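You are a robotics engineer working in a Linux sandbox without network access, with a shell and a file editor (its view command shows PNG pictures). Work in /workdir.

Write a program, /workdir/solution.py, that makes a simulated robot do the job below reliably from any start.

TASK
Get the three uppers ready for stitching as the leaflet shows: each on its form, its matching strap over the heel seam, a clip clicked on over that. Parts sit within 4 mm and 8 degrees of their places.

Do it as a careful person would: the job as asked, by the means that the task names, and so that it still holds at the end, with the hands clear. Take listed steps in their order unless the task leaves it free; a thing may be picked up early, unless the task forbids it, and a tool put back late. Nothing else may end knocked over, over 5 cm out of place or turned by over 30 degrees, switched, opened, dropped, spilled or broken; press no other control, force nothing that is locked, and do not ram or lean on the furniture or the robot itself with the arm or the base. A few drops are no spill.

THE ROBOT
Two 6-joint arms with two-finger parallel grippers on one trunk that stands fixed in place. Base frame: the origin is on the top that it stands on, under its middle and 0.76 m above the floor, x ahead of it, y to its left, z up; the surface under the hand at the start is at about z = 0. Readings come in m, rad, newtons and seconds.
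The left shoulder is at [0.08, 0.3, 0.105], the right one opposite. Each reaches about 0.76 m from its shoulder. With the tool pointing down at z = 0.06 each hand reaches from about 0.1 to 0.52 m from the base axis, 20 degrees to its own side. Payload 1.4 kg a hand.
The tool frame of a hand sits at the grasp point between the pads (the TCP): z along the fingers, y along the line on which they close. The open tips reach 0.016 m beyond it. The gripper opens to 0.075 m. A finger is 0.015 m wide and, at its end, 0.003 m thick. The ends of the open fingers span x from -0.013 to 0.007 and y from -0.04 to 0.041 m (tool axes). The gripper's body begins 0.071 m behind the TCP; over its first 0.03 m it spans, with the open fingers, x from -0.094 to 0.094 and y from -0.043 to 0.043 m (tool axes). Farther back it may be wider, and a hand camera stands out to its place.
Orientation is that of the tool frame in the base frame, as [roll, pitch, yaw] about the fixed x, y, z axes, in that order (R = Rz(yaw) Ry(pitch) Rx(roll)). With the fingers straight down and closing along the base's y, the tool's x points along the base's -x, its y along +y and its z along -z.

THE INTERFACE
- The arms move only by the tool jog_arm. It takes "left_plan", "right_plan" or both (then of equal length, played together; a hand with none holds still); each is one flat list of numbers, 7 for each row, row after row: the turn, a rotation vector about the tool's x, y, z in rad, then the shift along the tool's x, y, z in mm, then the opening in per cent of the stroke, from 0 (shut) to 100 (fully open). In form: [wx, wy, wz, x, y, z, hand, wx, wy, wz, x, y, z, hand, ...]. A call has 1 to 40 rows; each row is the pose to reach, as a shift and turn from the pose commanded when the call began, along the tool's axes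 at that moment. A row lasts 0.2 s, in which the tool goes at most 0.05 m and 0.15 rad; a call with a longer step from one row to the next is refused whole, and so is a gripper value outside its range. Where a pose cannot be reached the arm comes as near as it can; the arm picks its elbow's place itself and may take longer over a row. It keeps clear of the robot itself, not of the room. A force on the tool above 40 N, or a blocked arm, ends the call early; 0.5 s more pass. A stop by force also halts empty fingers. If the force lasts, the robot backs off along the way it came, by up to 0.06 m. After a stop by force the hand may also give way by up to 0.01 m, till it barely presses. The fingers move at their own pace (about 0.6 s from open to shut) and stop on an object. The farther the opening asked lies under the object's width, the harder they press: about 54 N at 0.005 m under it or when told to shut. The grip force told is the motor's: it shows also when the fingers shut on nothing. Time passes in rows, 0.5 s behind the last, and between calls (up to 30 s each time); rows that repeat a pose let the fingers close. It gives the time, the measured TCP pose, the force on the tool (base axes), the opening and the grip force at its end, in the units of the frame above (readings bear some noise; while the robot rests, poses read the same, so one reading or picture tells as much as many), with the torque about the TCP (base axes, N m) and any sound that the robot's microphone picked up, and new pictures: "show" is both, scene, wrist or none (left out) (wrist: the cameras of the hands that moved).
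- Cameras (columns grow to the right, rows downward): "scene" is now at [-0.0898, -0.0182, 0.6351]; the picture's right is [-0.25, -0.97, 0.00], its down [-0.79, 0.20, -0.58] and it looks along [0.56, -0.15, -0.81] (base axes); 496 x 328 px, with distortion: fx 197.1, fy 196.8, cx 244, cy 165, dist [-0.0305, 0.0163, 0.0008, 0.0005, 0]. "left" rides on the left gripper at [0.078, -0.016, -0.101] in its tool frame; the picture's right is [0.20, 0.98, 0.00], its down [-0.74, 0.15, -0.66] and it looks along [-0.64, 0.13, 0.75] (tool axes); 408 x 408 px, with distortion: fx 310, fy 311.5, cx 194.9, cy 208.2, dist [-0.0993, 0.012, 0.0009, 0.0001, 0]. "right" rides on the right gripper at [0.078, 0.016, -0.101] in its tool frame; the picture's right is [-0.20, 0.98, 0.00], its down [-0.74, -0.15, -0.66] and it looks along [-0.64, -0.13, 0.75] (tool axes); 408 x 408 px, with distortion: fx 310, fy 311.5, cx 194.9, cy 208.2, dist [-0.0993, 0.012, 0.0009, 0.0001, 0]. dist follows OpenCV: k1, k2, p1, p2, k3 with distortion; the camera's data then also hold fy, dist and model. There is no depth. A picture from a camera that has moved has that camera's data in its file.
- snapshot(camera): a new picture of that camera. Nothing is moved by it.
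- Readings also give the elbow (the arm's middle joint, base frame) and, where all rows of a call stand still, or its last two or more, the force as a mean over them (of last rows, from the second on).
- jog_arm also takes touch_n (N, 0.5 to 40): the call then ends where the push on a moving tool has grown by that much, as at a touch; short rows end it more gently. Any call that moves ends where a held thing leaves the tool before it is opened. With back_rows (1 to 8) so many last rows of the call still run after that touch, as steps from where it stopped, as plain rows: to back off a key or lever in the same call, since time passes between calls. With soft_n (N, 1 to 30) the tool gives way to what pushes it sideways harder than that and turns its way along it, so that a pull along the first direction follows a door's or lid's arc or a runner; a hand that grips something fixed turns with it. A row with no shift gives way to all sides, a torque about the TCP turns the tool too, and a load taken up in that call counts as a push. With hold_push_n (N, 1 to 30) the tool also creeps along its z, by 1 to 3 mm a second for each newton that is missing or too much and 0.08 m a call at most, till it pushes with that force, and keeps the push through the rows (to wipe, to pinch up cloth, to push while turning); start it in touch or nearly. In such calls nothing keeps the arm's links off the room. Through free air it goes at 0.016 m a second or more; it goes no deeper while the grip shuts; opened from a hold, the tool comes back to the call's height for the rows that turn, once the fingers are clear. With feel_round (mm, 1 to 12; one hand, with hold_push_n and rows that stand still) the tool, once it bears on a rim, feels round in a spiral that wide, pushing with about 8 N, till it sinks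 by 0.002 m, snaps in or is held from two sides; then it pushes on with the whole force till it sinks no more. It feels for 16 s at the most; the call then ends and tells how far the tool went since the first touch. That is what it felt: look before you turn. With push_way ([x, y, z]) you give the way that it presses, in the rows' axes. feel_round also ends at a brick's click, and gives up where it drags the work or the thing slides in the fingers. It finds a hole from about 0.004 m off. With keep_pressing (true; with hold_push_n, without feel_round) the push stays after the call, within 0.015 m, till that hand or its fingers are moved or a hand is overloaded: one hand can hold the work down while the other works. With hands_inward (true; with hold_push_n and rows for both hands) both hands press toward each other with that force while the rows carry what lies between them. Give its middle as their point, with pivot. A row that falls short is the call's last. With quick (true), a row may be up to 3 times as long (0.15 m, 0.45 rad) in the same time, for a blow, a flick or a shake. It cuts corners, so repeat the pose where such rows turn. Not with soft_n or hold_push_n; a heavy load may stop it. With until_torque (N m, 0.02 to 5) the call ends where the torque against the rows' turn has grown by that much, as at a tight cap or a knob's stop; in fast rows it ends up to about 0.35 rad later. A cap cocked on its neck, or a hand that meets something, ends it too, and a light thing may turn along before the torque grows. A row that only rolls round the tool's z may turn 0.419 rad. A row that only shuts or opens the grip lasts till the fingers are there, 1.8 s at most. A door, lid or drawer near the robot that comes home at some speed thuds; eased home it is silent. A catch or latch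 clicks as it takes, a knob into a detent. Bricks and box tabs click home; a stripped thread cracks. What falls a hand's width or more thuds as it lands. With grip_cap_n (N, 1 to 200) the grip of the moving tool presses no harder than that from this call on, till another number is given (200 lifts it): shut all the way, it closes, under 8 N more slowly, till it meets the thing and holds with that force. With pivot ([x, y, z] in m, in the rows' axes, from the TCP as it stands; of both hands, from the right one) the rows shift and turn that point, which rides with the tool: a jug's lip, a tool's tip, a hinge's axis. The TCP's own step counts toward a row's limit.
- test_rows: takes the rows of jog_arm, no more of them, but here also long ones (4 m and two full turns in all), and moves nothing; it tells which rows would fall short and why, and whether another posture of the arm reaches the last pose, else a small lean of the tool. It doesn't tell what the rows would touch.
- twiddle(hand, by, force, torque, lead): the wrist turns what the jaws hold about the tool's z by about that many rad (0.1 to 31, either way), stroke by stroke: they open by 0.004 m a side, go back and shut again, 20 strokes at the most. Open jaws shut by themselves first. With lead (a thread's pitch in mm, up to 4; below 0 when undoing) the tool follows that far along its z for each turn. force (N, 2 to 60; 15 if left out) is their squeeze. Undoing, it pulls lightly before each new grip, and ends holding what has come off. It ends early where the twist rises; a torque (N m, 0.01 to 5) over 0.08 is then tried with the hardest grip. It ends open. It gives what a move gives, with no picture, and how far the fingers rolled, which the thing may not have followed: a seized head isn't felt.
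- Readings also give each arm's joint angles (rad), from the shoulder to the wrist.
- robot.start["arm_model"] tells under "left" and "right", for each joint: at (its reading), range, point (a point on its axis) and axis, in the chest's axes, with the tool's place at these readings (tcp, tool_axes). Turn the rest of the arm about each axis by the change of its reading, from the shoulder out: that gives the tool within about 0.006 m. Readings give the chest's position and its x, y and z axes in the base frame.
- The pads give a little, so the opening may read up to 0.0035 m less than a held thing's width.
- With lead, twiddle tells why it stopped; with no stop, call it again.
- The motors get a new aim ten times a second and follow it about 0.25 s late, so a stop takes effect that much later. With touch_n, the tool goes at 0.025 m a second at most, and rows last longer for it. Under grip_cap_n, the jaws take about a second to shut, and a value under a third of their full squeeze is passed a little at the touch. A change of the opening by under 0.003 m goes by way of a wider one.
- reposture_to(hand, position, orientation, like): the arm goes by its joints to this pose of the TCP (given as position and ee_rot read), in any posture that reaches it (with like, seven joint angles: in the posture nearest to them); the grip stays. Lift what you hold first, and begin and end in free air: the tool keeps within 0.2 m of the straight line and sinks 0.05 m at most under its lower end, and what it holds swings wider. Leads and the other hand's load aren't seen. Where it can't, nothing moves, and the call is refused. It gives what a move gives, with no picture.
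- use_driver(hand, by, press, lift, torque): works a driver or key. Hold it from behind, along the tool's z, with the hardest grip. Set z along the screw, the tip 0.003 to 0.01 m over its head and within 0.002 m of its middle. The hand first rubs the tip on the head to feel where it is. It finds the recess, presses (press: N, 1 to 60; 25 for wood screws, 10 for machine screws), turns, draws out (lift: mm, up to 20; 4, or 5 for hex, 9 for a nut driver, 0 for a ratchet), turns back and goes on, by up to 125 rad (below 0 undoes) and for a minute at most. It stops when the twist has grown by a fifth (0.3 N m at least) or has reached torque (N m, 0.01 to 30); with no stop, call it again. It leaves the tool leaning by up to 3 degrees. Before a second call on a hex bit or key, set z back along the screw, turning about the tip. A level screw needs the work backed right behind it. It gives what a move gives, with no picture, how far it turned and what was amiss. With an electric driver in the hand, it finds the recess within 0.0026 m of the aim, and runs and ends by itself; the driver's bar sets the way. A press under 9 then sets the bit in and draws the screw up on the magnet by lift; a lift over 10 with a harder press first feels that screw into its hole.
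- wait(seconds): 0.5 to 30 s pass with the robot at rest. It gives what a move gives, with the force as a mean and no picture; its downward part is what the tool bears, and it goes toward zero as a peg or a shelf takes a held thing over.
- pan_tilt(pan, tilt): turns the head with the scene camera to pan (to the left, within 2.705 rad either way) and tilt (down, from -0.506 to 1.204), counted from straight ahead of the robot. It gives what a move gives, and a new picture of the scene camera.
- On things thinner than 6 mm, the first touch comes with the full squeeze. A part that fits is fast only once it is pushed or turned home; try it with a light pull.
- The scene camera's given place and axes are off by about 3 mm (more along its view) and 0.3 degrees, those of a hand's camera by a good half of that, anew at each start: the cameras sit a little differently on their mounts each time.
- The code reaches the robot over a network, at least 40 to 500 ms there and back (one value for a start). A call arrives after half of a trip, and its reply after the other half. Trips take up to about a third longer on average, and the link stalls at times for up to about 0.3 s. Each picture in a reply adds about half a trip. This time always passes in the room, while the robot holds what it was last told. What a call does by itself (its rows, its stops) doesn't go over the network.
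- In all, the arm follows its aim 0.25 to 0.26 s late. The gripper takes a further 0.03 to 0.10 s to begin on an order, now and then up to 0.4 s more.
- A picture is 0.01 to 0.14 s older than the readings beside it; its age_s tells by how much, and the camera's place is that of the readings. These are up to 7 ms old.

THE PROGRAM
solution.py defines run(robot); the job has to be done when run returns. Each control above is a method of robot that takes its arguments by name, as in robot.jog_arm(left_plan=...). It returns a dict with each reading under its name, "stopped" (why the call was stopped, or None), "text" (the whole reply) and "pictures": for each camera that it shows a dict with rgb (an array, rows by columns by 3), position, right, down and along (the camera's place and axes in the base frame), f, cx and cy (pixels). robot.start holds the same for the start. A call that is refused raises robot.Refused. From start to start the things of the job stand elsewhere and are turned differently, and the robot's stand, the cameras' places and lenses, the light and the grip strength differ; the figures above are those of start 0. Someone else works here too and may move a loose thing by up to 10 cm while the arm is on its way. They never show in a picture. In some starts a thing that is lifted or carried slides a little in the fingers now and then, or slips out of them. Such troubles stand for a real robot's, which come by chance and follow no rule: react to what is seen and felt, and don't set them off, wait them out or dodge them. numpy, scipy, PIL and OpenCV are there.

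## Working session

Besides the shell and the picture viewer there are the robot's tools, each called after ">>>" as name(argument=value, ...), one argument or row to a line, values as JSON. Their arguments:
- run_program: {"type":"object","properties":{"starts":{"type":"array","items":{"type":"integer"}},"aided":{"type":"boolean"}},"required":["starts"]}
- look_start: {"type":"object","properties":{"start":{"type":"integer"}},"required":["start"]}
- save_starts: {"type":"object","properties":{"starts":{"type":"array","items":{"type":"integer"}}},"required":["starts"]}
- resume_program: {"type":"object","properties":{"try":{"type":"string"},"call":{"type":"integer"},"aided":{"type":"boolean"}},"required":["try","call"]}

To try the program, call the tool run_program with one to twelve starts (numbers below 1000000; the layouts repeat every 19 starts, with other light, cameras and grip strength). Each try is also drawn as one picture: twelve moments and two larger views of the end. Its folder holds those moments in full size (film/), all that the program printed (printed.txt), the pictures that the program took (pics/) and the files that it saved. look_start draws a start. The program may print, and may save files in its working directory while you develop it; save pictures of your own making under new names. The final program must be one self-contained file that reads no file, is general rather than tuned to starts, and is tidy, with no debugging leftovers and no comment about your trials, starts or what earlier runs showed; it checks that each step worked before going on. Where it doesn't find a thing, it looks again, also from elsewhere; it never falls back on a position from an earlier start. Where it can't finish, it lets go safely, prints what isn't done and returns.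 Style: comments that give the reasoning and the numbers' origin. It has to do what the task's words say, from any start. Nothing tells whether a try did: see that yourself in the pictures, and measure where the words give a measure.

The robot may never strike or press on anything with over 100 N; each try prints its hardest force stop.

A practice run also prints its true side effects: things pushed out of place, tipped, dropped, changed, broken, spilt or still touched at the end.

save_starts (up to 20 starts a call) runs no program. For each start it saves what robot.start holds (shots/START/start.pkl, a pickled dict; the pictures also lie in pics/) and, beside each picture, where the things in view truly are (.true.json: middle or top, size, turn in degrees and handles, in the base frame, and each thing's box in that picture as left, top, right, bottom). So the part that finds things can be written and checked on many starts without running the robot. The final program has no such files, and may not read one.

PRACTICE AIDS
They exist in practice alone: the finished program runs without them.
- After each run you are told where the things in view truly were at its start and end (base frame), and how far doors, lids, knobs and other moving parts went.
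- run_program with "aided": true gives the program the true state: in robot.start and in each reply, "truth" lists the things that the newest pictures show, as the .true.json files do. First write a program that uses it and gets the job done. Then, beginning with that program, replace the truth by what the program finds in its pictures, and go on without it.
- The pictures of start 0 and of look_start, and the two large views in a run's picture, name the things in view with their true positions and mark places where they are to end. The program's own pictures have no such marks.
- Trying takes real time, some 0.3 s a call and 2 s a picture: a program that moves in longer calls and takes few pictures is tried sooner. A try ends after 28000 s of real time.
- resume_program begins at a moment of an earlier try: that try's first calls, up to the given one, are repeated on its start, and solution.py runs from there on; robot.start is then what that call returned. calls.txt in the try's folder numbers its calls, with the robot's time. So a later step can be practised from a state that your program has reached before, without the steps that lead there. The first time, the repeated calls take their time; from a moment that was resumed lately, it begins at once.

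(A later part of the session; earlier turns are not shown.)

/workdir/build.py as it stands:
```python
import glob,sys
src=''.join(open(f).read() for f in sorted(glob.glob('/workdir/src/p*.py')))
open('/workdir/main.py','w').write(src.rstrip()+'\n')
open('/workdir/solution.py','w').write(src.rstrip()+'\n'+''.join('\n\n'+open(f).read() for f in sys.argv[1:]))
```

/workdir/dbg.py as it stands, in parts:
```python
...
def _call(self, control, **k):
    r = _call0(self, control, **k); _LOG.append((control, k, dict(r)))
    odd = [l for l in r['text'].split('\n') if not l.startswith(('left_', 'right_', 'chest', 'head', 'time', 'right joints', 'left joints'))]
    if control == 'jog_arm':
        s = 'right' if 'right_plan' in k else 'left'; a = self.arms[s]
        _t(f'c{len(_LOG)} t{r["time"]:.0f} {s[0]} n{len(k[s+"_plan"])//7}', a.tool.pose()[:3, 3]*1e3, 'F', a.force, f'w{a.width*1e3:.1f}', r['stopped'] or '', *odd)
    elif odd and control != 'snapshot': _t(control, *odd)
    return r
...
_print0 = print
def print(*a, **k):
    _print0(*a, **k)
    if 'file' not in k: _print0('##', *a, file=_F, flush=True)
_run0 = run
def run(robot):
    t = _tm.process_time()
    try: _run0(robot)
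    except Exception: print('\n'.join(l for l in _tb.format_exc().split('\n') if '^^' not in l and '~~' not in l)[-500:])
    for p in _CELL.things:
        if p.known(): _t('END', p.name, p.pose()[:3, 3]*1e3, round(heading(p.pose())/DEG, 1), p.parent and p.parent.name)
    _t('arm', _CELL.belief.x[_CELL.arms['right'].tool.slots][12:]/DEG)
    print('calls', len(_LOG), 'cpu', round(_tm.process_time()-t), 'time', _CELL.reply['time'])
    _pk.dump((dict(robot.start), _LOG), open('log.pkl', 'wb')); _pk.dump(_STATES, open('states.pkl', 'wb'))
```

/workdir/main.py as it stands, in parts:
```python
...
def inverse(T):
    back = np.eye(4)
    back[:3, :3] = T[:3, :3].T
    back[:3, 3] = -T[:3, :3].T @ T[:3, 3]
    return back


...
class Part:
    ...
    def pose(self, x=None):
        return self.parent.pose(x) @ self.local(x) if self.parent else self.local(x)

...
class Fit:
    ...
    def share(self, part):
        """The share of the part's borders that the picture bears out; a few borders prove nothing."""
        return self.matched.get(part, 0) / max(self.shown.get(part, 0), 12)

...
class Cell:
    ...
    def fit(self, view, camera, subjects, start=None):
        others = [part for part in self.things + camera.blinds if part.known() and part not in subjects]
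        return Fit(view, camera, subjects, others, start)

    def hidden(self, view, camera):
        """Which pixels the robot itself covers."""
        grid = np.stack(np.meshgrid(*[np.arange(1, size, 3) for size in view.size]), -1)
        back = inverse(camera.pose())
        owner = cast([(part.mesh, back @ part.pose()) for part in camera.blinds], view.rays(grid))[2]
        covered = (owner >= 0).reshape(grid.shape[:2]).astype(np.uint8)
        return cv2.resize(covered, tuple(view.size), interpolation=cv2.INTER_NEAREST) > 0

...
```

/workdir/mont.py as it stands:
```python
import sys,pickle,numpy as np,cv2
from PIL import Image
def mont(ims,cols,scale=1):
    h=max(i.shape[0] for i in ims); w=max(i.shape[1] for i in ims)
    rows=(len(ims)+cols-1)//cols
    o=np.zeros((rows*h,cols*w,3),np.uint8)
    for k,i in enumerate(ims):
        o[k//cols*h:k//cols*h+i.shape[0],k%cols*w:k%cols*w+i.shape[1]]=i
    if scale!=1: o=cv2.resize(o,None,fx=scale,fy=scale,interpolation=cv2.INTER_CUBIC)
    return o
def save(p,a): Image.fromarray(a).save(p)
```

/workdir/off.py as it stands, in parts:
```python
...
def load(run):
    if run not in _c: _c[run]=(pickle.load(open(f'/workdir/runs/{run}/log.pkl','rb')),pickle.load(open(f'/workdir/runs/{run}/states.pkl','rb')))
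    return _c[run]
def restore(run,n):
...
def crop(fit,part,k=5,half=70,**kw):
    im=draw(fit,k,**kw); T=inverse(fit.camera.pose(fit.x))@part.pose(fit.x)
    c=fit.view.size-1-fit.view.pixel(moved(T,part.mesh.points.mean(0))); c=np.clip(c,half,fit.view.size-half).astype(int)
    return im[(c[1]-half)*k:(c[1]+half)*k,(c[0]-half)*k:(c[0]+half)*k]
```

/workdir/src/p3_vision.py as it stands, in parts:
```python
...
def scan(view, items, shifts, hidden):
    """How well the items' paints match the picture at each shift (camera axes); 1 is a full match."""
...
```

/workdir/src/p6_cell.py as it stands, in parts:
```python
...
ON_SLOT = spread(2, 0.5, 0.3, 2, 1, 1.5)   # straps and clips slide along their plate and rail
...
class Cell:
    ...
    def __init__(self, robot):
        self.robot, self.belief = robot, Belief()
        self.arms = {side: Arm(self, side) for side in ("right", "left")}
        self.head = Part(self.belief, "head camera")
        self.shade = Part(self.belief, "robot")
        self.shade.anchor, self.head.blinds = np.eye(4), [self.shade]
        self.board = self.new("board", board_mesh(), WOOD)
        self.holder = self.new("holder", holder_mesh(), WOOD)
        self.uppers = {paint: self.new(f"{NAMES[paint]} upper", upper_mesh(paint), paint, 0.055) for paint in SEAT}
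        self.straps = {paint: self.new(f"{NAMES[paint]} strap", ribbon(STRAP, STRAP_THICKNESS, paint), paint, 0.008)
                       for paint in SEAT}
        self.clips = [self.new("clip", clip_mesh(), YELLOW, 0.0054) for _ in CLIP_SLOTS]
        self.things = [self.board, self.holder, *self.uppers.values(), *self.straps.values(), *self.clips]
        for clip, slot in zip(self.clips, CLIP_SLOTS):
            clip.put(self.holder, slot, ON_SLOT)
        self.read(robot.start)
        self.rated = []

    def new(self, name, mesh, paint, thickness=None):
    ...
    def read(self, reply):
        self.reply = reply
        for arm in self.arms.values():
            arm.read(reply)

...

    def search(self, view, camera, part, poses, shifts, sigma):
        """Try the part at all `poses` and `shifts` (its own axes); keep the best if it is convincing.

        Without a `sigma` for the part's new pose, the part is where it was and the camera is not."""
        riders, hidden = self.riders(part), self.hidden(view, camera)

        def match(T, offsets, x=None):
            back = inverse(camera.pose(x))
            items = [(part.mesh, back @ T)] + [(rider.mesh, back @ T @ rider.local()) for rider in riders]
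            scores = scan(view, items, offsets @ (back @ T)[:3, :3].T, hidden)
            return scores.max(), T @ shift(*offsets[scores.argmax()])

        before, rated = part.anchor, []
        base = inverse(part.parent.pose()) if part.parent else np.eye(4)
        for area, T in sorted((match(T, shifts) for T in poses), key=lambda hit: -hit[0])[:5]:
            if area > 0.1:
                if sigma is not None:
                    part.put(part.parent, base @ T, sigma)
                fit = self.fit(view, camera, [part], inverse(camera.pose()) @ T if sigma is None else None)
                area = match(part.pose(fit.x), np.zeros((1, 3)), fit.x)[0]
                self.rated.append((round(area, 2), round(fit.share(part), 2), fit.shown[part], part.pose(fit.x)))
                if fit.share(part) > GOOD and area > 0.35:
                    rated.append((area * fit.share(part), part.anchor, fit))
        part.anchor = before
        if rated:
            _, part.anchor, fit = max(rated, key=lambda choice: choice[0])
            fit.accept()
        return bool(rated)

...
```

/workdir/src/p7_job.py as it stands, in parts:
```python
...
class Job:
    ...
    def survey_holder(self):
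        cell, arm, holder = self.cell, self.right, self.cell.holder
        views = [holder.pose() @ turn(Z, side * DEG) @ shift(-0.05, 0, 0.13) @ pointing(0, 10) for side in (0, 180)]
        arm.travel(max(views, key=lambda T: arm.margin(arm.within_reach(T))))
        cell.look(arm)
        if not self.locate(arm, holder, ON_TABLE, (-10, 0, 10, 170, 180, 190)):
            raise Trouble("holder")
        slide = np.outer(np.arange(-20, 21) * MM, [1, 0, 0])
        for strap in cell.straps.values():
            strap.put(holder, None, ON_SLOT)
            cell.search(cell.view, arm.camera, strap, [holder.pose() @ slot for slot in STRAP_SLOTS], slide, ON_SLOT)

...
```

>>> run_program(
  starts=[3],
)

```text
start 3: the program ran to its end; ended at 245 s after 115 calls; force stops 0; side effects: none; picture: runs/010_start3/film.png
truly, at the start (base frame, m): red moulded upper middle [0.319, -0.593, 0.027], turned -167.0 degrees; red folded strap middle [0.198, -0.572, 0.043], turned -93.0 degrees; black moulded upper middle [0.309, 0.016, 0.028], turned -93.0 degrees; black folded strap middle [0.202, -0.478, 0.043], turned -93.0 degrees; blue moulded upper middle [0.229, 0.157, 0.029], turned -96.0 degrees; blue folded strap middle [0.2, -0.525, 0.043], turned -93.0 degrees; binding clip middle [0.152, -0.476, 0.04], turned -93.0 degrees; binding clip middle [0.15, -0.523, 0.04], turned -93.0 degrees; binding clip middle [0.148, -0.57, 0.04], turned -93.0 degrees; leaflet middle [0.549, -0.221, 0.135], turned -92.0 degrees; white bow middle [0.4, 0.475, 0.005], turned -82.0 degrees; parts rest middle [0.25, 0.512, 0.008], turned -90.0 degrees; steel shank middle [0.19, 0.47, 0.017], turned -90.0 degrees; right insole middle [0.245, 0.55, 0.017],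 turned -90.0 degrees; strap holder middle [0.175, -0.524, 0.032], turned -93.0 degrees
truly, at the end (base frame, m): red moulded upper middle [0.292, -0.114, 0.039], turned -90.0 degrees; red folded strap middle [0.198, -0.572, 0.043], turned -93.0 degrees; black moulded upper middle [0.295, -0.23, 0.04], turned -90.0 degrees; black folded strap middle [0.202, -0.478, 0.043], turned -93.0 degrees; blue moulded upper middle [0.298, -0.344, 0.041], turned -90.0 degrees; blue folded strap middle [0.2, -0.525, 0.043], turned -93.0 degrees; binding clip middle [0.152, -0.476, 0.04], turned -93.0 degrees; binding clip middle [0.15, -0.523, 0.04], turned -93.0 degrees; binding clip middle [0.148, -0.57, 0.04], turned -93.0 degrees; strap holder middle [0.175, -0.524, 0.032], turned -93.0 degrees; parts rest middle [0.25, 0.512, 0.008], turned -90.0 degrees; white bow middle [0.4, 0.475, 0.005], turned -82.0 degrees; leaflet middle [0.549, -0.221, 0.135], turned -92.0 degrees
hold black upper [-32.4   0.   26.3] [-0.7 -0.3  0.4  0.1  0.7 -0.1] []
hold black upper [-32.2   0.7  25.8] [-0.1  0.  -0.  -0.   0.1  0. ] []
hold black upper [-32.2   0.8  25.8] [-0.  0. -0. -0. -0.  0.] []
seated black upper [-0.1  1.6  0.3 -0.1  0.2 -0.2] []
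hold blue upper [-33.4   0.   28.4] [-0.6  0.7  0.8  0.1  0.5 -0.3] []
hold blue upper [-34.2   0.6  27.7] [-0.  -0.  -0.3 -0.2 -0.2  0. ] []
hold blue upper [-34.1   0.7  28. ] [-0.   0.   0.   0.  -0.1  0.1] []
seated blue upper [-0.6  1.2  1.6  0.2  0.7 -0.4] []
hold red upper [-33.8   0.   22.1] [-0.7  0.1  0.4  0.1  0.9 -0.5] []
hold red upper [-33.9   0.7  21.7] [-0.  -0.1 -0.1 -0.  -0.2  0. ] []
hold red upper [-33.8   0.7  21.8] [ 0.3 -0.2 -0.2 -0.1 -0.7  0.1] []
seated red upper [-0.2  0.4  0.6  0.1 -0.3 -0. ] []
ution.py", line 1180, in fit_strap
    grip = self.best_grip(arm, strap, STRAP_GRIPS, [strap.pose(), hooks[own]], 0.028)
  File "solution.py", line 509, in pose
    return self.parent.pose(x) @ self.local(x) if self.parent else self.local(x)
  File "solution.py", line 506, in local
    return self.anchor @ step((self.belief.x if x is None else x)[self.slots])
ValueError: matmul: Input operand 0 does not have enough dimensions (has 0, gufunc core with signature (n?,k),(k,m?)->(n?,m?) requires 1)

calls 115 cpu 88 time 244.8
```

```bash
cd /workdir && grep -n "strap\|holder" runs/010_start3/trace.txt | head -12; cat > t6.py <<'E'
from off import *
run='010_start3'
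n=max(load(run)[1]); ims=[]
for n in (n-2,n-1,n):
    cell,view,cam,sub=restore(run,n)
    f=cell.fit(view,cam,sub); p=sub[0]
    back=inverse(cam.pose(f.x))
    print(p.name,f.matched[p],f.shown[p],scan(view,[(p.mesh,back@p.pose(f.x))],np.zeros((1,3)),cell.hidden(view,cam)))
    ims.append(crop(f,p,k=6,half=40,r=20))
save('v/a.png',mont(ims,3))
E
python3 t6.py
```

```text
8:  fit6 c3 holder:1/1 cam [0. 0. 0. 0. 0. 0.]
9:  fit7 c3 holder:1/1 cam [0. 0. 0. 0. 0. 0.]
10:  fit8 c3 holder:0/0 cam [0. 0. 0. 0. 0. 0.]
11:  fit9 c3 holder:5/6 cam [0. 0. 0. 0. 0. 0.]
12:  fit10 c3 holder:0/0 cam [0. 0. 0. 0. 0. 0.]
26:  fit23 c5 holder:17/17 cam [0. 0. 0. 0. 0. 0.]
27:  fit24 c5 holder:17/17 cam [-0.  0.  0.  0.  0.  0.]
28:  fit25 c5 holder:22/22 cam [-0.  0.  0.  0.  0.  0.]
29:  fit26 c5 holder:22/22 cam [0. 0. 0. 0. 0. 0.]
30:  fit27 c5 holder:16/18 cam [0. 0. 0. 0. 0. 0.]
176:  fit76 c115 holder:214/223 cam [ 0.4 -0.1 -0.6 -0.3 -0.1 -0.2]
177:  fit77 c115 holder:214/223 cam [-0.3  0.2 -0.3 -0.3 -0.3 -0.1]
red strap 44 46 [0.1]
black strap 41 44 [0.6]
blue strap 42 43 [0.2]
```

View /workdir/v/a.png

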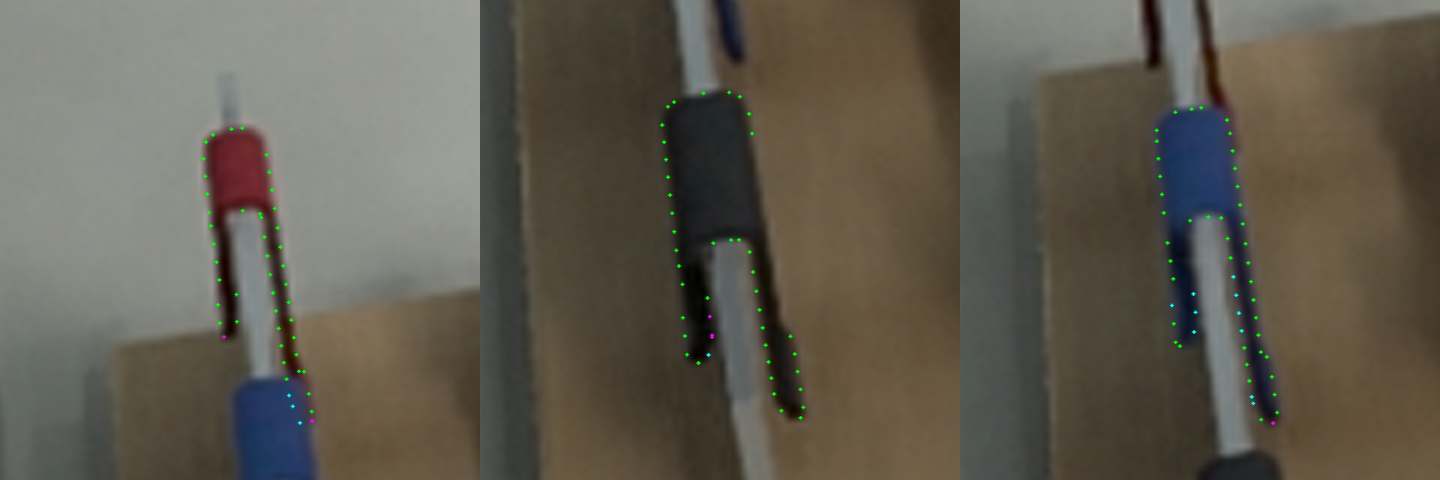

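```bash
cd /workdir && python3 - <<'E'
s=open('src/p6_cell.py').read()
s=s.replace("if area > 0.1:","if area > least / 3:").replace("and area > 0.35:","and area > least:").replace("def search(self, view, camera, part, poses, shifts, sigma):","def search(self, view, camera, part, poses, shifts, sigma, least=0.35):")
s=s.replace("                self.rated.append((round(area, 2), round(fit.share(part), 2), fit.shown[part], part.pose(fit.x)))\n","").replace("        self.rated = []\n","")
open('src/p6_cell.py','w').write(s)
s=open('src/p7_job.py').read()
s=s.replace("slide, ON_SLOT)","slide, ON_SLOT, 0.03)")
open('src/p7_job.py','w').write(s)
E
python3 build.py dbg.py
```

```text
(no output)
```

>>> run_program(
  starts=[3],
)

```text
start 3: the program ran to its end; ended at 111 s after 29 calls; force stops 0; side effects: none; picture: runs/011_start3/film.png
truly, at the start (base frame, m): red moulded upper middle [0.319, -0.593, 0.027], turned -167.0 degrees; red folded strap middle [0.198, -0.572, 0.043], turned -93.0 degrees; black moulded upper middle [0.309, 0.016, 0.028], turned -93.0 degrees; black folded strap middle [0.202, -0.478, 0.043], turned -93.0 degrees; blue moulded upper middle [0.229, 0.157, 0.029], turned -96.0 degrees; blue folded strap middle [0.2, -0.525, 0.043], turned -93.0 degrees; binding clip middle [0.152, -0.476, 0.04], turned -93.0 degrees; binding clip middle [0.15, -0.523, 0.04], turned -93.0 degrees; binding clip middle [0.148, -0.57, 0.04], turned -93.0 degrees; leaflet middle [0.549, -0.221, 0.135], turned -92.0 degrees; white bow middle [0.4, 0.475, 0.005], turned -82.0 degrees; parts rest middle [0.25, 0.512, 0.008], turned -90.0 degrees; steel shank middle [0.19, 0.47, 0.017], turned -90.0 degrees; right insole middle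 [0.245, 0.55, 0.017], turned -90.0 degrees; strap holder middle [0.175, -0.524, 0.032], turned -93.0 degrees
truly, at the end (base frame, m): red moulded upper middle [0.319, -0.593, 0.027], turned -167.0 degrees; black moulded upper middle [0.294, -0.231, 0.04], turned -90.0 degrees; blue moulded upper middle [0.229, 0.157, 0.029], turned -96.0 degrees; parts rest middle [0.25, 0.512, 0.008], turned -90.0 degrees; white bow middle [0.4, 0.475, 0.005], turned -82.0 degrees; leaflet middle [0.549, -0.221, 0.135], turned -92.0 degrees; strap holder middle [0.175, -0.524, 0.032], turned -93.0 degrees
hold black upper [-32.6   0.   26.2] [-0.8 -0.   0.8  0.2  0.8 -0.2] []
avel
    self.follow(readings)
  File "solution.py", line 724, in follow
    return any(self.jog([gap(self.reading, T) for T in readings[k:k + 30]], **options)
               for k in range(0, len(readings), 30))
  File "solution.py", line 724, in <genexpr>
    return any(self.jog([gap(self.reading, T) for T in readings[k:k + 30]], **options)
  File "solution.py", line 716, in jog
    raise Trouble(f"the {lost.name} has left the fingers")
<run_path>.Trouble: the black upper has left the fingers

calls 29 cpu 56 time 111.3
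```

```bash
cd /workdir && tail -n 32 runs/011_start3/trace.txt | head -14; tail -3 runs/011_start3/calls.txt | cut -c1-400; ls runs/011_start3/film; python3 -c "
import pickle
s,l=pickle.load(open('runs/011_start3/log.pkl','rb'))
print(l[-1][2]['text'], l[-1][2].keys())"
```

```text
  fit52 c19 black upper:270/270 board:60/69 fingers:157/158 cam [ 0.9 -1.6  2.1 -0.1 -0.5 -0.2]
c20 t94 r n4 [274.3  16.7  57.8] F [0.5 0.1 1.2] w74.8 
c21 t96 r n4 [273.3  17.1  22.9] F [ 0.  -0.7  0.4] w74.8 
  fit53 c22 black upper:330/351 board:15/15 fingers:133/139 cam [ 0.5 -0.2  0.4  0.  -0.  -0. ]
c23 t100 r n1 [272.5  16.8  21.8] F [1.  1.3 0. ] w74.8 
c24 t100 r n1 [273.1  16.7  21.6] F [0.7 0.1 0.9] w74.8 
c25 t102 r n1 [273.2  16.4  21.8] F [ 0.1  0.3 -0.6] w74.8 
c26 t103 r n3 [272.5  15.6  21.7] F [-0.2  0.   0.7] w54.0 
c27 t105 r n5 [271.8  14.4  47.3] F [ 0.2 -0.2  0.2] w54.0 
  fit54 c28 black upper:269/300 board:35/45 cam [ 0.4 -0.2 -0.1 -0.1 -0.  -0. ]
## hold black upper [-32.6   0.   26.2] [-0.8 -0.   0.8  0.2  0.8 -0.2] []
c29 t111 r n14 [ 257.3 -229.8   71.1] F [ 0.4  1.3 -0.8] w0.1 stopped in row 14 (right hand): the held thing left the tool; the commanded pose is now the measured one stopped in row 14 (right hand): the held thing left the tool; the commanded pose is now the measured one
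## avel
    self.follow(readings)
27 104.7 s jog_arm
28 104.9 s snapshot
29 111.3 s jog_arm
00_0s.png
01_7s.png
02_40s.png
03_41s.png
04_55s.png
05_60s.png
06_75s.png
07_81s.png
08_91s.png
09_96s.png
10_111s.png
11_111s.png
time: 111.3
left_position: [0.3054, 0.4725, 0.1692]
left_ee_rot: [3.14, 0.381, -2.532]
left_wrist_force: [0.5, -0.2, 0.1]
left_wrist_torque: [0.0, 0.04, -0.01]
left_grip_width: 0.0749
left_finger_force: 0.0
left_joint angles: [-0.613, -0.066, 0.0, 1.716, 1.11, 1.571, -0.002]
left_elbow: [0.0639, 0.3031, 0.3685]
right_position: [0.2602, -0.2278, 0.0711]
right_ee_rot: [-3.138, 0.157, 3.094]
right_wrist_force: [0.4, 1.3, -0.8]
right_wrist_torque: [0.01, 0.02, 0.0]
right_grip_width: 0.0001
right_finger_force: 42.7
right_joint angles: [0.319, -0.187, 0.0, 2.192, 0.991, 1.63, 0.363]
right_elbow: [0.033, -0.3077, 0.3648]
right joints allow a turn about the tool's z of: [1.745, -2.618]
chest position: [-0.0, 0.0002, 0.105]
chest axes: [[1.0, 0.0, 0.0], [0.0, 1.0, 0.0], [0.0, 0.0, 1.0]]
head pan, tilt: [-0.7, 0.977]
stopped in row 14 (right hand): the held thing left the tool; the commanded pose is now the measured one dict_keys(['stopped', 'text', 'time', 'left_position', 'left_ee_rot', 'left_wrist_force', 'left_wrist_torque', 'left_grip_width', 'left_finger_force', 'left_joint angles', 'left_elbow', 'right_position', 'right_ee_rot', 'right_wrist_force', 'right_wrist_torque', 'right_grip_width', 'right_finger_force', 'right_joint angles', 'right_elbow', "right joints allow a turn about the tool's z of", 'chest position', 'chest axes', 'head pan, tilt', 'stopped in row 14 (right hand)', 'pictures'])
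```

```bash
cd /workdir && python3 - <<'E'
s=open('dbg.py').read()
s=s.replace('''    _print0(*a, **k)
    if 'file' not in k: _print0('##', *a, file=_F, flush=True)''','''    if 'file' in k: _print0(*a, **k)
    else: _print0('##', *a, file=_F, flush=True)''')
s=s.replace("    print('calls', len(_LOG)","    print('calls', len(_LOG)")
s=s.replace("r['stopped'] or '', *odd)","*odd)")
open('dbg.py','w').write(s)
E
python3 build.py dbg.py
```

```text
(no output)
```

>>> run_program(
  starts=[3,0],
)

```text
start 3: the program ran to its end; ended at 518 s after 310 calls; force stops 0; side effects: hs clip is still touched; picture: runs/012_start3/film.png
truly, at the start (base frame, m): red moulded upper middle [0.319, -0.593, 0.027], turned -167.0 degrees; red folded strap middle [0.198, -0.572, 0.043], turned -93.0 degrees; black moulded upper middle [0.309, 0.016, 0.028], turned -93.0 degrees; black folded strap middle [0.202, -0.478, 0.043], turned -93.0 degrees; blue moulded upper middle [0.229, 0.157, 0.029], turned -96.0 degrees; blue folded strap middle [0.2, -0.525, 0.043], turned -93.0 degrees; binding clip middle [0.152, -0.476, 0.04], turned -93.0 degrees; binding clip middle [0.15, -0.523, 0.04], turned -93.0 degrees; binding clip middle [0.148, -0.57, 0.04], turned -93.0 degrees; leaflet middle [0.549, -0.221, 0.135], turned -92.0 degrees; white bow middle [0.4, 0.475, 0.005], turned -82.0 degrees; parts rest middle [0.25, 0.512, 0.008], turned -90.0 degrees; steel shank middle [0.19, 0.47, 0.017], turned -90.0 degrees; right insole middle [0.245, 0.55, 0.017], turned -90.0 degrees; strap holder middle [0.175, -0.524, 0.032], turned -93.0 degrees
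truly, at the end (base frame, m): red moulded upper middle [0.292, -0.114, 0.039], turned -89.0 degrees; black moulded upper middle [0.295, -0.229, 0.04], turned -90.0 degrees; black folded strap middle [0.177, -0.228, 0.047], turned -91.0 degrees; blue moulded upper middle [0.299, -0.345, 0.041], turned -90.0 degrees; blue folded strap middle [0.178, -0.344, 0.049], turned -90.0 degrees; binding clip middle [0.178, -0.116, 0.068], turned 91.0 degrees; binding clip middle [0.15, -0.523, 0.04], turned -93.0 degrees; binding clip middle [0.147, -0.57, 0.04], turned -93.0 degrees; strap holder middle [0.175, -0.524, 0.032], turned -93.0 degrees; parts rest middle [0.25, 0.512, 0.008], turned -90.0 degrees; white bow middle [0.4, 0.475, 0.005], turned -82.0 degrees

start 0: the program ran to its end; ended at 121 s after 49 calls; force stops 0; side effects: none; picture: runs/012_start0/film.png
truly, at the start (base frame, m): red moulded upper middle [0.389, -0.581, 0.027], turned -158.0 degrees; red folded strap middle [0.25, -0.627, 0.043], turned -94.0 degrees; black moulded upper middle [0.319, 0.006, 0.028], turned -88.0 degrees; black folded strap middle [0.257, -0.534, 0.043], turned -94.0 degrees; blue moulded upper middle [0.364, 0.168, 0.029], turned -85.0 degrees; blue folded strap middle [0.253, -0.581, 0.043], turned -94.0 degrees; binding clip middle [0.207, -0.53, 0.04], turned -94.0 degrees; binding clip middle [0.204, -0.577, 0.04], turned -94.0 degrees; binding clip middle [0.2, -0.624, 0.04], turned -94.0 degrees; gel heel pad middle [0.375, 0.47, 0.018], turned -90.0 degrees; leaflet middle [0.598, -0.216, 0.135], turned -88.0 degrees; white bow middle [0.45, 0.475, 0.005], turned -82.0 degrees; parts rest middle [0.3, 0.512, 0.008], turned -90.0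 degrees; right insole middle [0.295, 0.55, 0.017], turned -90.0 degrees; strap holder middle [0.228, -0.579, 0.032], turned -94.0 degrees; right cup sole middle [0.3, 0.647, 0.007], turned -88.0 degrees
truly, at the end (base frame, m): red moulded upper middle [0.389, -0.581, 0.027], turned -158.0 degrees; black moulded upper middle [0.344, -0.229, 0.04], turned -90.0 degrees; blue moulded upper middle [0.364, 0.168, 0.029], turned -85.0 degrees; forefoot cushion middle [0.313, 0.47, 0.017], turned -90.0 degrees; steel shank middle [0.24, 0.47, 0.017], turned -90.0 degrees; gel heel pad middle [0.375, 0.47, 0.018], turned -90.0 degrees; parts rest middle [0.3, 0.512, 0.008], turned -90.0 degrees; white bow middle [0.45, 0.475, 0.005], turned -82.0 degrees; leaflet middle [0.598, -0.216, 0.135], turned -88.0 degrees; strap holder middle [0.228, -0.579, 0.032], turned -94.0 degrees
```

```bash
cd /workdir && awk '/seated red/{f=1} f' runs/012_start3/trace.txt | grep -v "^c.*n1 .*w2[0-9]" | cut -c1-170 | head -190
```

```text
## seated red upper [-0.5  0.8  0.6 -0.1  0.4  0.3] []
c99 t229 r n23 [ 182.4 -474.8  132.8] F [ 1.1 -1.   1.4] w74.8
  fit72 c100 board:0/0 fingers:174/179 cam [-0.  0.  0.  0.  0.  0.]
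  fit73 c100 holder:217/226 cam [ 0.5 -0.2 -0.7 -0.3 -0.1 -0.2]
  fit74 c100 holder:192/198 cam [ 0.3  0.8 -1.4 -0.2 -0.  -0. ]
  fit75 c100 holder:217/226 cam [-0.2  0.2 -0.4 -0.3 -0.3 -0.1]
  fit76 c100 holder:216/225 cam [ 1.  -0.6 -1.1 -0.3  0.  -0.3]
  fit77 c100 holder:185/197 cam [ 0.1  0.9 -1.4 -0.2 -0.1  0.1]
  fit78 c100 red strap:45/47 cam [ 0.  0. -0. -0. -0. -0.]
  fit79 c100 black strap:51/56 cam [-0.  0. -0.  0.  0.  0.]
  fit80 c100 blue strap:45/46 cam [ 0.  0. -0. -0. -0. -0.]
c101 t235 r n7 [ 193.7 -571.2  108.5] F [-1.3  0.9 -0.1] w22.1
  fit81 c102 red strap:45/46 holder:171/175 black strap:0/0 blue strap:50/50 clip:0/0 clip:43/54 clip:35/45 board:0/0 fingers:156/157 cam [ 0.3  0.1 -0.3 -0.  -0.1 -0.1]
  fit82 c102 red strap:45/46 holder:171/175 blue strap:50/50 clip:0/0 clip:43/54 clip:35/45 board:0/0 fingers:156/157 cam [ 0.3  0.1 -0.3 -0.  -0.1 -0.1]
  fit83 c102 red strap:45/46 holder:171/175 blue strap:50/50 clip:43/54 clip:35/45 board:0/0 fingers:156/157 cam [ 0.3  0.1 -0.3 -0.  -0.1 -0.1]
## above red strap ['black strap', 'clip']
c103 t241 r n3 [ 196.4 -574.8   85.5] F [0.9 0.  0.3] w22.1
  fit84 c105 red strap:52/52 holder:209/210 black strap:0/0 blue strap:60/61 clip:0/0 clip:49/62 clip:40/54 board:0/0 fingers:156/157 cam [ 0.   0.1  0.   0.   0.  -0. ]
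  fit85 c105 red strap:52/52 holder:209/210 blue strap:60/61 clip:0/0 clip:49/62 clip:40/54 board:0/0 fingers:156/157 cam [ 0.   0.1  0.   0.   0.  -0. ]
  fit86 c105 red strap:52/52 holder:209/210 blue strap:60/61 clip:49/62 clip:40/54 board:0/0 fingers:156/157 cam [ 0.   0.1  0.   0.   0.  -0. ]
## near red strap ['black strap', 'clip']
c110 t249 r n3 [ 195.5 -572.9   68. ] F [0.7 0.2 1.8] w8.3
c111 t251 r n8 [ 194.5 -571.6  112.7] F [-0.8 -0.4 -0.4] w8.3
  fit87 c112 red strap:45/59 board:0/0 cam [0. 0. 0. 0. 0. 0.]
## hold red strap [-1.4  0.   4.9] [ 0.3 -0.1  0.2 -0.6 -0.1  0.1] []
c113 t256 r n13 [ 173.2 -342.2  135.2] F [-0.4 -0.8  0.5] w8.3
  fit88 c114 red strap:53/58 blue upper:284/286 board:61/61 cam [ 0.3 -0.8  0.5  0.1 -0.1  0.2]
## hold red strap [-1.7 -0.1  4.8] [-0.  -0.1  0.1 -0.1 -0.1 -0.2] []
c115 t258 r n4 [ 173.5 -341.5  101.9] F [0.4 0.4 0.1] w8.3
  fit89 c116 red strap:57/58 blue upper:305/305 board:61/62 cam [-0.1 -0.1  0.   0.   0.  -0. ]
## hold red strap [-1.7 -0.2  4.6] [ 0.1 -0.1 -0.1  0.1 -0.  -0. ] []
c117 t260 r n1 [ 176.2 -343.1  100.5] F [-1.4  0.7  0.3] w8.3
c118 t261 r n1 [ 177.7 -341.5  100.3] F [-0.1  0.6 -0.1] w8.3
c119 t262 r n1 [ 177.9 -341.2  100.3] F [ 0.  -0.6  0.2] w8.3
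c120 t263 r n1 [ 178.  -342.   100.8] F [-0.4  0.  -0.9] w8.3
  fit90 c121 red strap:47/52 blue upper:165/305 board:59/59 cam [-0.1 -0.2 -0.  -0.   0.1 -0. ]
  fit91 c121 red strap:48/54 board:60/61 cam [-0.1 -0.  -0.   0.   0.   0. ]
## hold red strap [-1.8 -0.2  4.8] [ 0.  -0.  -0.  -0.  -0.1 -0.2] ['blue upper']
c122 t265 r n1 [ 178.3 -343.1  100.7] F [0.7 0.3 0.3] w8.3
c123 t266 r n1 [ 177.9 -342.1   98.7] F [-0.4  0.   0.3] w8.3
c124 t267 r n1 [ 178.5 -342.3   95.7] F [ 0.7 -0.2  0.5] w8.3
c125 t268 r n1 [ 177.9 -341.9   93.3] F [0.7 0.6 1. ] w8.3
c126 t269 r n1 [ 178.2 -341.9   91.5] F [ 0.6 -0.6  0.7] w8.3
c127 t270 r n1 [ 178.2 -341.9   88. ] F [1.  0.5 0.6] w8.3
c128 t271 r n1 [ 178.5 -341.2   85.6] F [ 0.6 -0.2 -0.4] w8.3
c129 t272 r n1 [ 177.8 -341.2   83.4] F [-1.1 -0.6 -0.5] w8.3
c130 t272 r n1 [ 178.3 -341.7   80.9] F [-0.5  0.5  0.4] w8.3
c131 t273 r n1 [ 178.3 -341.7   78.8] F [ 0.1  0.2 -0.4] w8.3
c132 t274 r n1 [ 178.4 -341.6   76.1] F [0.5 0.  1.7] w8.3
## lower False [-0.1  0.4 -1.8  0.  -0.1  0.1]
c133 t276 r n3 [ 177.9 -342.1   76.2] F [0.8 0.9 0.2] w20.2
c134 t278 r n5 [ 177.4 -342.2   98.8] F [ 0.   0.5 -0.9] w20.2
  fit92 c135 red strap:50/50 blue upper:283/293 board:62/62 fingers:96/97 cam [-0.1 -0.1 -0.1 -0.   0.  -0.1]
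## hung red strap [-1.4  0.5 -0.   0.1  0.3 -0.5] []
c136 t287 r n30 [ 244.  -386.6  205. ] F [-0.1 -0.4 -0.6] w22.3
c137 t290 r n10 [ 177.4 -346.1  116.4] F [-0.2 -0.1  0. ] w22.3
  fit93 c138 red strap:53/53 blue upper:263/264 board:91/94 fingers:92/92 cam [-0.6 -0.6  0.7 -0.3  0.2  0.1]
## above red strap []
c139 t292 r n3 [ 177.7 -346.5   88.5] F [ 1.3 -0.3  0.1] w22.3
  fit94 c140 red strap:61/61 blue upper:258/261 board:90/91 fingers:98/98 cam [-0.1 -0.1  0.1 -0.   0.1 -0. ]
## near red strap []
c145 t298 r n3 [ 178.5 -347.3   74.4] F [0.5 0.1 1.7] w8.2
c146 t300 r n6 [ 178.  -346.7  111.4] F [ 0.   0.  -0.2] w8.2
  fit95 c147 red strap:48/51 board:100/105 cam [ 0.1 -0.2 -0.1 -0.  -0.1 -0. ]
## hold red strap [-2.8  0.   5.6] [ 0.   0.1 -0.1 -1.8 -0.1 -0.3] []
c148 t306 r n19 [ 171.9 -118.7  129.6] F [0.8 0.  0.5] w8.2
  fit96 c149 red strap:51/57 red upper:280/289 board:59/60 cam [-0.3 -0.6 -0.5  0.1  0.   0.1]
## hold red strap [-2.8 -0.1  5.6] [-0.2  0.1 -0.3  0.1 -0.2 -0.3] []
c150 t308 r n3 [ 172.4 -118.4  101.6] F [-0.2  0.1  0.2] w8.2
c151 t309 r n1 [ 171.5 -118.1  100.6] F [-0.2  0.6  1.2] w8.2
  fit97 c152 red strap:48/54 red upper:265/268 board:63/63 cam [ 0.1  0.1  0.1 -0.1  0.1 -0.1]
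## hold red strap [-3.  -0.2  5.9] [-0.1  0.  -0.1  0.  -0.1  0.1] []
c153 t311 r n1 [ 175.7 -118.7   99.2] F [ 0.3 -0.5 -0.5] w8.2
c154 t312 r n1 [ 175.9 -118.9   98.4] F [-0.5 -0.1 -1.4] w8.2
c155 t313 r n1 [ 176.  -119.1   98.2] F [-1.  -0.7  0.1] w8.2
c156 t314 r n1 [ 175.7 -118.7   98.6] F [-0.3 -0.8 -1.6] w8.2
c157 t315 r n1 [ 176.7 -119.1   98.6] F [ 1.5 -0.2  0.6] w8.2
  fit98 c158 red strap:34/40 red upper:236/264 board:45/66 cam [ 0.  -0.   0.  -0.   0.1  0. ]
## hold red strap [-3.1 -0.2  6.1] [-0.   0.1 -0.   0.  -0.1 -0.1] []
c159 t317 r n1 [ 177.4 -117.1   98.7] F [0.3 1.6 1. ] w8.2
c160 t318 r n1 [ 177.4 -119.    95.2] F [ 0.2  1.2 -0.5] w8.2
c161 t319 r n1 [ 177.5 -119.2   92.5] F [-1.3 -1.1 -0.3] w8.2
c162 t320 r n1 [ 176.9 -118.6   90.8] F [-0.3  0.2 -0.2] w8.2
c163 t321 r n1 [ 177.3 -118.3   88.7] F [-1.   0.1 -0.3] w8.2
c164 t322 r n1 [ 176.2 -118.5   85.9] F [0.2 0.2 0.3] w8.2
c165 t322 r n1 [ 176.5 -118.1   83.7] F [ 0.9  0.7 -0.2] w8.2
c166 t323 r n1 [ 176.8 -118.6   81.1] F [ 0.2 -0.5  0.2] w8.2
c167 t324 r n1 [ 176.8 -118.6   78.8] F [ 0.1  0.  -0.9] w8.2
c168 t325 r n1 [ 176.5 -119.6   76. ] F [-0.2 -0.2  1.1] w8.2
c169 t326 r n1 [ 177.  -117.8   73.8] F [1.6 0.7 1.3] w8.2
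## lower False [-1.1 -0.4 -1.7 -0.2  0.  -0.3]
c170 t328 r n3 [ 176.8 -118.1   73.1] F [-0.3  0.   0.4] w20.6
c171 t330 r n5 [ 176.3 -119.5   94.9] F [-0.3 -0.2 -0.6] w20.6
  fit99 c172 red strap:39/40 red upper:247/250 board:67/67 fingers:164/165 cam [-0.1 -0.  -0.1 -0.   0.   0. ]
## hung red strap [0.5 0.  0.1 0.1 0.  0.1] []
c173 t339 r n30 [ 221.5 -454.5  131.6] F [-0.6  0.3 -1.2] w22.0
c174 t340 r n4 [ 198.9 -478.7  110.2] F [ 1.1 -0.1  0.6] w22.0
  fit100 c175 black strap:45/45 holder:196/202 blue strap:28/30 clip:37/44 clip:24/31 clip:0/0 board:0/0 fingers:83/83 cam [ 0.2  0.3 -0.6 -0.1 -0.1 -0.1]
  fit101 c175 black strap:45/45 holder:196/202 blue strap:28/30 clip:37/44 clip:24/31 board:0/0 fingers:83/83 cam [ 0.2  0.3 -0.6 -0.1 -0.1 -0.1]
## above black strap ['clip']
c176 t344 r n3 [ 199.9 -478.    84.4] F [-0.3 -0.3  1. ] w22.0
  fit102 c181 black strap:49/49 holder:186/187 blue strap:40/42 clip:39/48 clip:14/19 clip:0/0 board:0/0 fingers:57/57 cam [-0.2  0.3 -0.   0.1  0.   0.1]
  fit103 c181 black strap:49/49 holder:186/187 blue strap:40/42 clip:39/48 clip:14/19 board:0/0 fingers:57/57 cam [-0.2  0.3 -0.   0.1  0.   0.1]
## near black strap ['clip']
c192 t361 r n3 [ 201.2 -478.2   69.5] F [0.2 0.5 0.7] w8.4
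c193 t363 r n8 [ 200.8 -477.8  117.5] F [-0.2 -0.3 -0.9] w8.4
  fit104 c194 black strap:47/53 board:0/0 cam [-0.  0.  0.  0.  0. -0.]
## hold black strap [-1.2  0.   6.1] [ 0.5 -0.2  0.9 -0.2 -0.4  0.2] []
c195 t368 r n18 [ 171.4 -226.7  132.1] F [-1.  -0.9 -0.7] w8.1
  fit105 c196 black strap:53/54 black upper:301/306 board:74/75 cam [-0.4  0.7  0.2 -0.   0.1  0.2]
## hold black strap [-1.7 -0.2  5.3] [-0.  -0.1  0.1 -0.   0.  -0. ] []
c197 t371 r n4 [ 172.5 -226.5  101.8] F [0.1 0.2 0.2] w8.1
  fit106 c198 black strap:47/47 black upper:291/299 board:90/92 cam [ 0.2 -0.1  0.3 -0.  -0.  -0. ]
## hold black strap [-1.7 -0.3  5.1] [ 0.1 -0.  -0.2 -0.   0.  -0.1] []
c199 t373 r n1 [ 175.4 -226.5   99.4] F [-0.4  0.7 -1.2] w8.1
c200 t374 r n1 [ 176.4 -226.3   99.4] F [-0.6  0.7 -0.5] w8.1
c201 t375 r n1 [ 177.7 -226.1  100.7] F [0.4 0.4 0.3] w8.1
  fit107 c202 black strap:38/38 black upper:235/298 board:89/90 cam [-0.2 -0.2  0.1 -0.   0.1 -0.1]
## hold black strap [-1.8 -0.3  5.3] [-0.   0.   0.1 -0.1 -0.1 -0.1] []
c203 t376 r n1 [ 177.6 -226.4   99.3] F [-0.4  0.7 -1.4] w8.1
c204 t377 r n1 [ 178.2 -226.7   97.4] F [-0.4  0.5  0. ] w8.1
c205 t378 r n1 [ 177.6 -226.4   94.5] F [ 0.5  0.7 -0.2] w8.1
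c206 t379 r n1 [ 177.3 -225.7   92.6] F [ 0.4 -0.2  0.3] w8.1
c207 t380 r n1 [ 177.9 -226.    89.9] F [-0.3  0.  -1.1] w8.1
c208 t381 r n1 [ 178.1 -226.1   87.4] F [-0.2 -0.6  0.2] w8.1
c209 t382 r n1 [ 176.9 -226.4   84.4] F [ 0.  -0.1  0.5] w8.1
c210 t383 r n1 [ 176.8 -225.9   81.5] F [ 1.1 -0.5  0.7] w8.1
c211 t384 r n1 [ 176.6 -226.    79.7] F [-1.  -0.4  0.5] w8.1
c212 t385 r n1 [ 177.7 -226.4   77.4] F [0.6 0.  0.6] w8.1
c213 t386 r n1 [ 177.8 -226.2   74.4] F [-0.5  0.5  0. ] w8.1
## lower False [-0.1  0.7 -0.9  0.3 -0.1 -0.2]
c214 t387 r n3 [ 177.6 -226.2   74.5] F [0.2 0.  0.2] w20.2
c215 t389 r n5 [ 177.5 -226.    97.3] F [-0.1 -0.1 -0.4] w20.2
  fit108 c216 black strap:42/43 black upper:283/289 board:96/98 fingers:89/114 cam [ 0.2 -0.1  0.  -0.  -0.   0. ]
## hung black strap [-1.3  0.3 -0.2 -0.   0.1 -0.7] []
c217 t396 r n21 [ 197.1 -524.2  108.4] F [ 1.  -0.2 -0.2] w21.8
  fit109 c218 blue strap:44/45 holder:178/178 clip:41/51 clip:42/49 clip:32/44 board:0/0 fingers:126/126 cam [ 0.1  0.2 -0.3 -0.  -0.  -0. ]
## above blue strap []
c219 t399 r n3 [ 198.4 -525.5   85.1] F [ 0.3 -0.5 -0.5] w21.8
  fit110 c221 blue strap:50/52 holder:181/186 clip:50/62 clip:48/55 clip:23/26 board:0/0 fingers:95/95 cam [-0.   0.3  0.   0.1  0.   0. ]
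## near blue strap []
c226 t406 r n3 [ 197.8 -524.5   67.7] F [0.4 0.  0.6] w8.3
c227 t408 r n8 [ 197.8 -523.6  113.3] F [-0.8  0.  -1.5] w8.3
  fit111 c228 blue strap:41/59 board:0/0 cam [-0.  0. -0.  0.  0. -0.]
## hold blue strap [-2.4  0.   4.7] [-0.1 -0.1 -0.1 -1.2 -0.1 -0. ] []
c229 t412 r n11 [ 171.2 -341.6  134.5] F [0.2 0.7 0.5] w8.2
  fit112 c230 blue strap:42/60 blue upper:283/284 board:60/61 cam [-0.3 -0.8  0.3  0.1  0.  -0.1]
## hold blue strap [-2.3 -0.1  4.8] [-0.1 -0.   0.1  0.  -0.1 -0. ] []
c231 t415 r n4 [ 173.3 -341.4  102.2] F [-0.5 -0.3  0.6] w8.2
  fit113 c232 blue strap:42/56 blue upper:304/317 board:61/61 cam [ 0.4  0.2  0.1  0.  -0.1  0.1]
## hold blue strap [-2.2 -0.1  4.7] [-0.1 -0.   0.   0.1 -0.  -0.1] []
c233 t417 r n1 [ 176.7 -341.5  100.5] F [0.5 0.3 0.1] w8.2
c234 t418 r n1 [ 177.3 -342.   100.3] F [ 0.5 -0.2  0.7] w8.2
c235 t418 r n1 [ 177.7 -341.9  101.2] F [ 0.6  0.5 -0.2] w8.2
  fit114 c236 blue strap:35/47 blue upper:296/300 board:60/60 cam [-0.   0.  -0.1 -0.   0.  -0. ]
## hold blue strap [-2.2 -0.1  4.6] [-0. -0. -0.  0.  0. -0.] []
c237 t420 r n1 [ 178.  -341.7   98.9] F [-0.9  0.2 -1. ] w8.2
c238 t421 r n1 [ 178.  -341.6   96.7] F [ 1.6 -0.5  1.1] w8.2
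c239 t422 r n1 [ 177.6 -341.2   94.2] F [ 0.4  0.8 -0.1] w8.2
c240 t423 r n1 [ 177.3 -341.5   91.7] F [ 0.7 -0.6  0.3] w8.2
c241 t424 r n1 [ 177.9 -341.    89.7] F [0.4 1.1 0.1] w8.2
c242 t425 r n1 [ 177.6 -341.5   87.1] F [ 1.  -0.1  0.4] w8.2
c243 t426 r n1 [ 177.8 -341.4   84.7] F [-0.2  0.3 -0.7] w8.2
c244 t427 r n1 [ 177.9 -341.2   82.2] F [0.3 0.1 0.4] w8.2
c245 t428 r n1 [ 177.5 -342.    79.3] F [ 1.   0.5 -0.5] w8.2
c246 t429 r n1 [ 177.4 -341.6   76.7] F [0.2 0.4 0. ] w8.2
c247 t430 r n1 [ 177.6 -341.5   75.5] F [-0.4  0.   1. ] w8.2
## lower False [-0.4 -0.  -1.1  0.   0.  -0.2]
c248 t431 r n3 [ 177.6 -341.6   74.8] F [-0.2 -0.9 -0.3] w20.3
c249 t433 r n5 [ 177.9 -341.3   98.7] F [-0.8  0.3 -0.1] w20.3
  fit115 c250 blue strap:46/48 blue upper:288/288 board:63/63 fingers:97/97 cam [ 0.1  0.1  0.  -0.  -0.   0. ]
## hung blue strap [-1.3  0.3 -0.4  0.1  0.2 -0.1] []
c251 t438 r n13 [ 150.7 -476.9  102.4] F [0.1 0.4 1.1] w22.1
  fit116 c252 clip:31/43 holder:218/244 clip:23/34 clip:18/25 board:0/0 fingers:100/101 cam [-0.2  0.2 -0.2 -0.   0.1  0.1]
## above clip []
c253 t441 r n4 [ 149.8 -474.1   71.8] F [-0.8  0.9 -1.4] w22.1
  fit117 c258 clip:23/51 holder:235/244 clip:21/46 clip:0/0 board:0/0 fingers:76/76 cam [-0.1 -0.   0.1  0.   0.   0. ]
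  fit118 c258 clip:24/51 holder:235/244 clip:22/46 board:0/0 fingers:76/76 cam [-0.1 -0.   0.1  0.   0.   0. ]
  fit119 c258 holder:235/242 clip:23/46 board:0/0 fingers:76/76 cam [-0.1 -0.   0.1  0.   0.   0. ]
  fit120 c258 holder:233/244 board:0/0 fingers:77/77 cam [-0.1  0.   0.1  0.   0.   0. ]
## near clip ['clip', 'clip', 'clip', 'clip']
c268 t457 r n3 [ 150.4 -475.    59. ] F [-0.6 -0.4 -0.7] w4.9
c269 t459 r n8 [ 151.1 -475.8  107. ] F [ 0.6 -0.8 -0.1] w4.9
  fit121 c270 clip:14/26 board:0/0 cam [-0. -0. -0.  0. -0. -0.]
  fit122 c270 board:0/0 cam [0. 0. 0. 0. 0. 0.]
## hold clip [-1.5  0.  19.8] [0. 0. 0. 0. 0. 0.] ['clip']
c271 t467 r n30 [ 200.9 -137.6  200.3] F [0.3 0.4 0.1] w4.9
c272 t469 r n6 [ 177.6 -114.4  125.9] F [-0.2 -0.2 -0.4] w4.9
  fit123 c273 clip:15/27 red upper:263/268 red strap:28/32 board:79/79 cam [-0.   0.2  0.1 -0.1  0.  -0.1]
  fit124 c273 red upper:264/267 red strap:28/32 board:79/79 cam [ 0.   0.2  0.1 -0.1  0.  -0.1]
```

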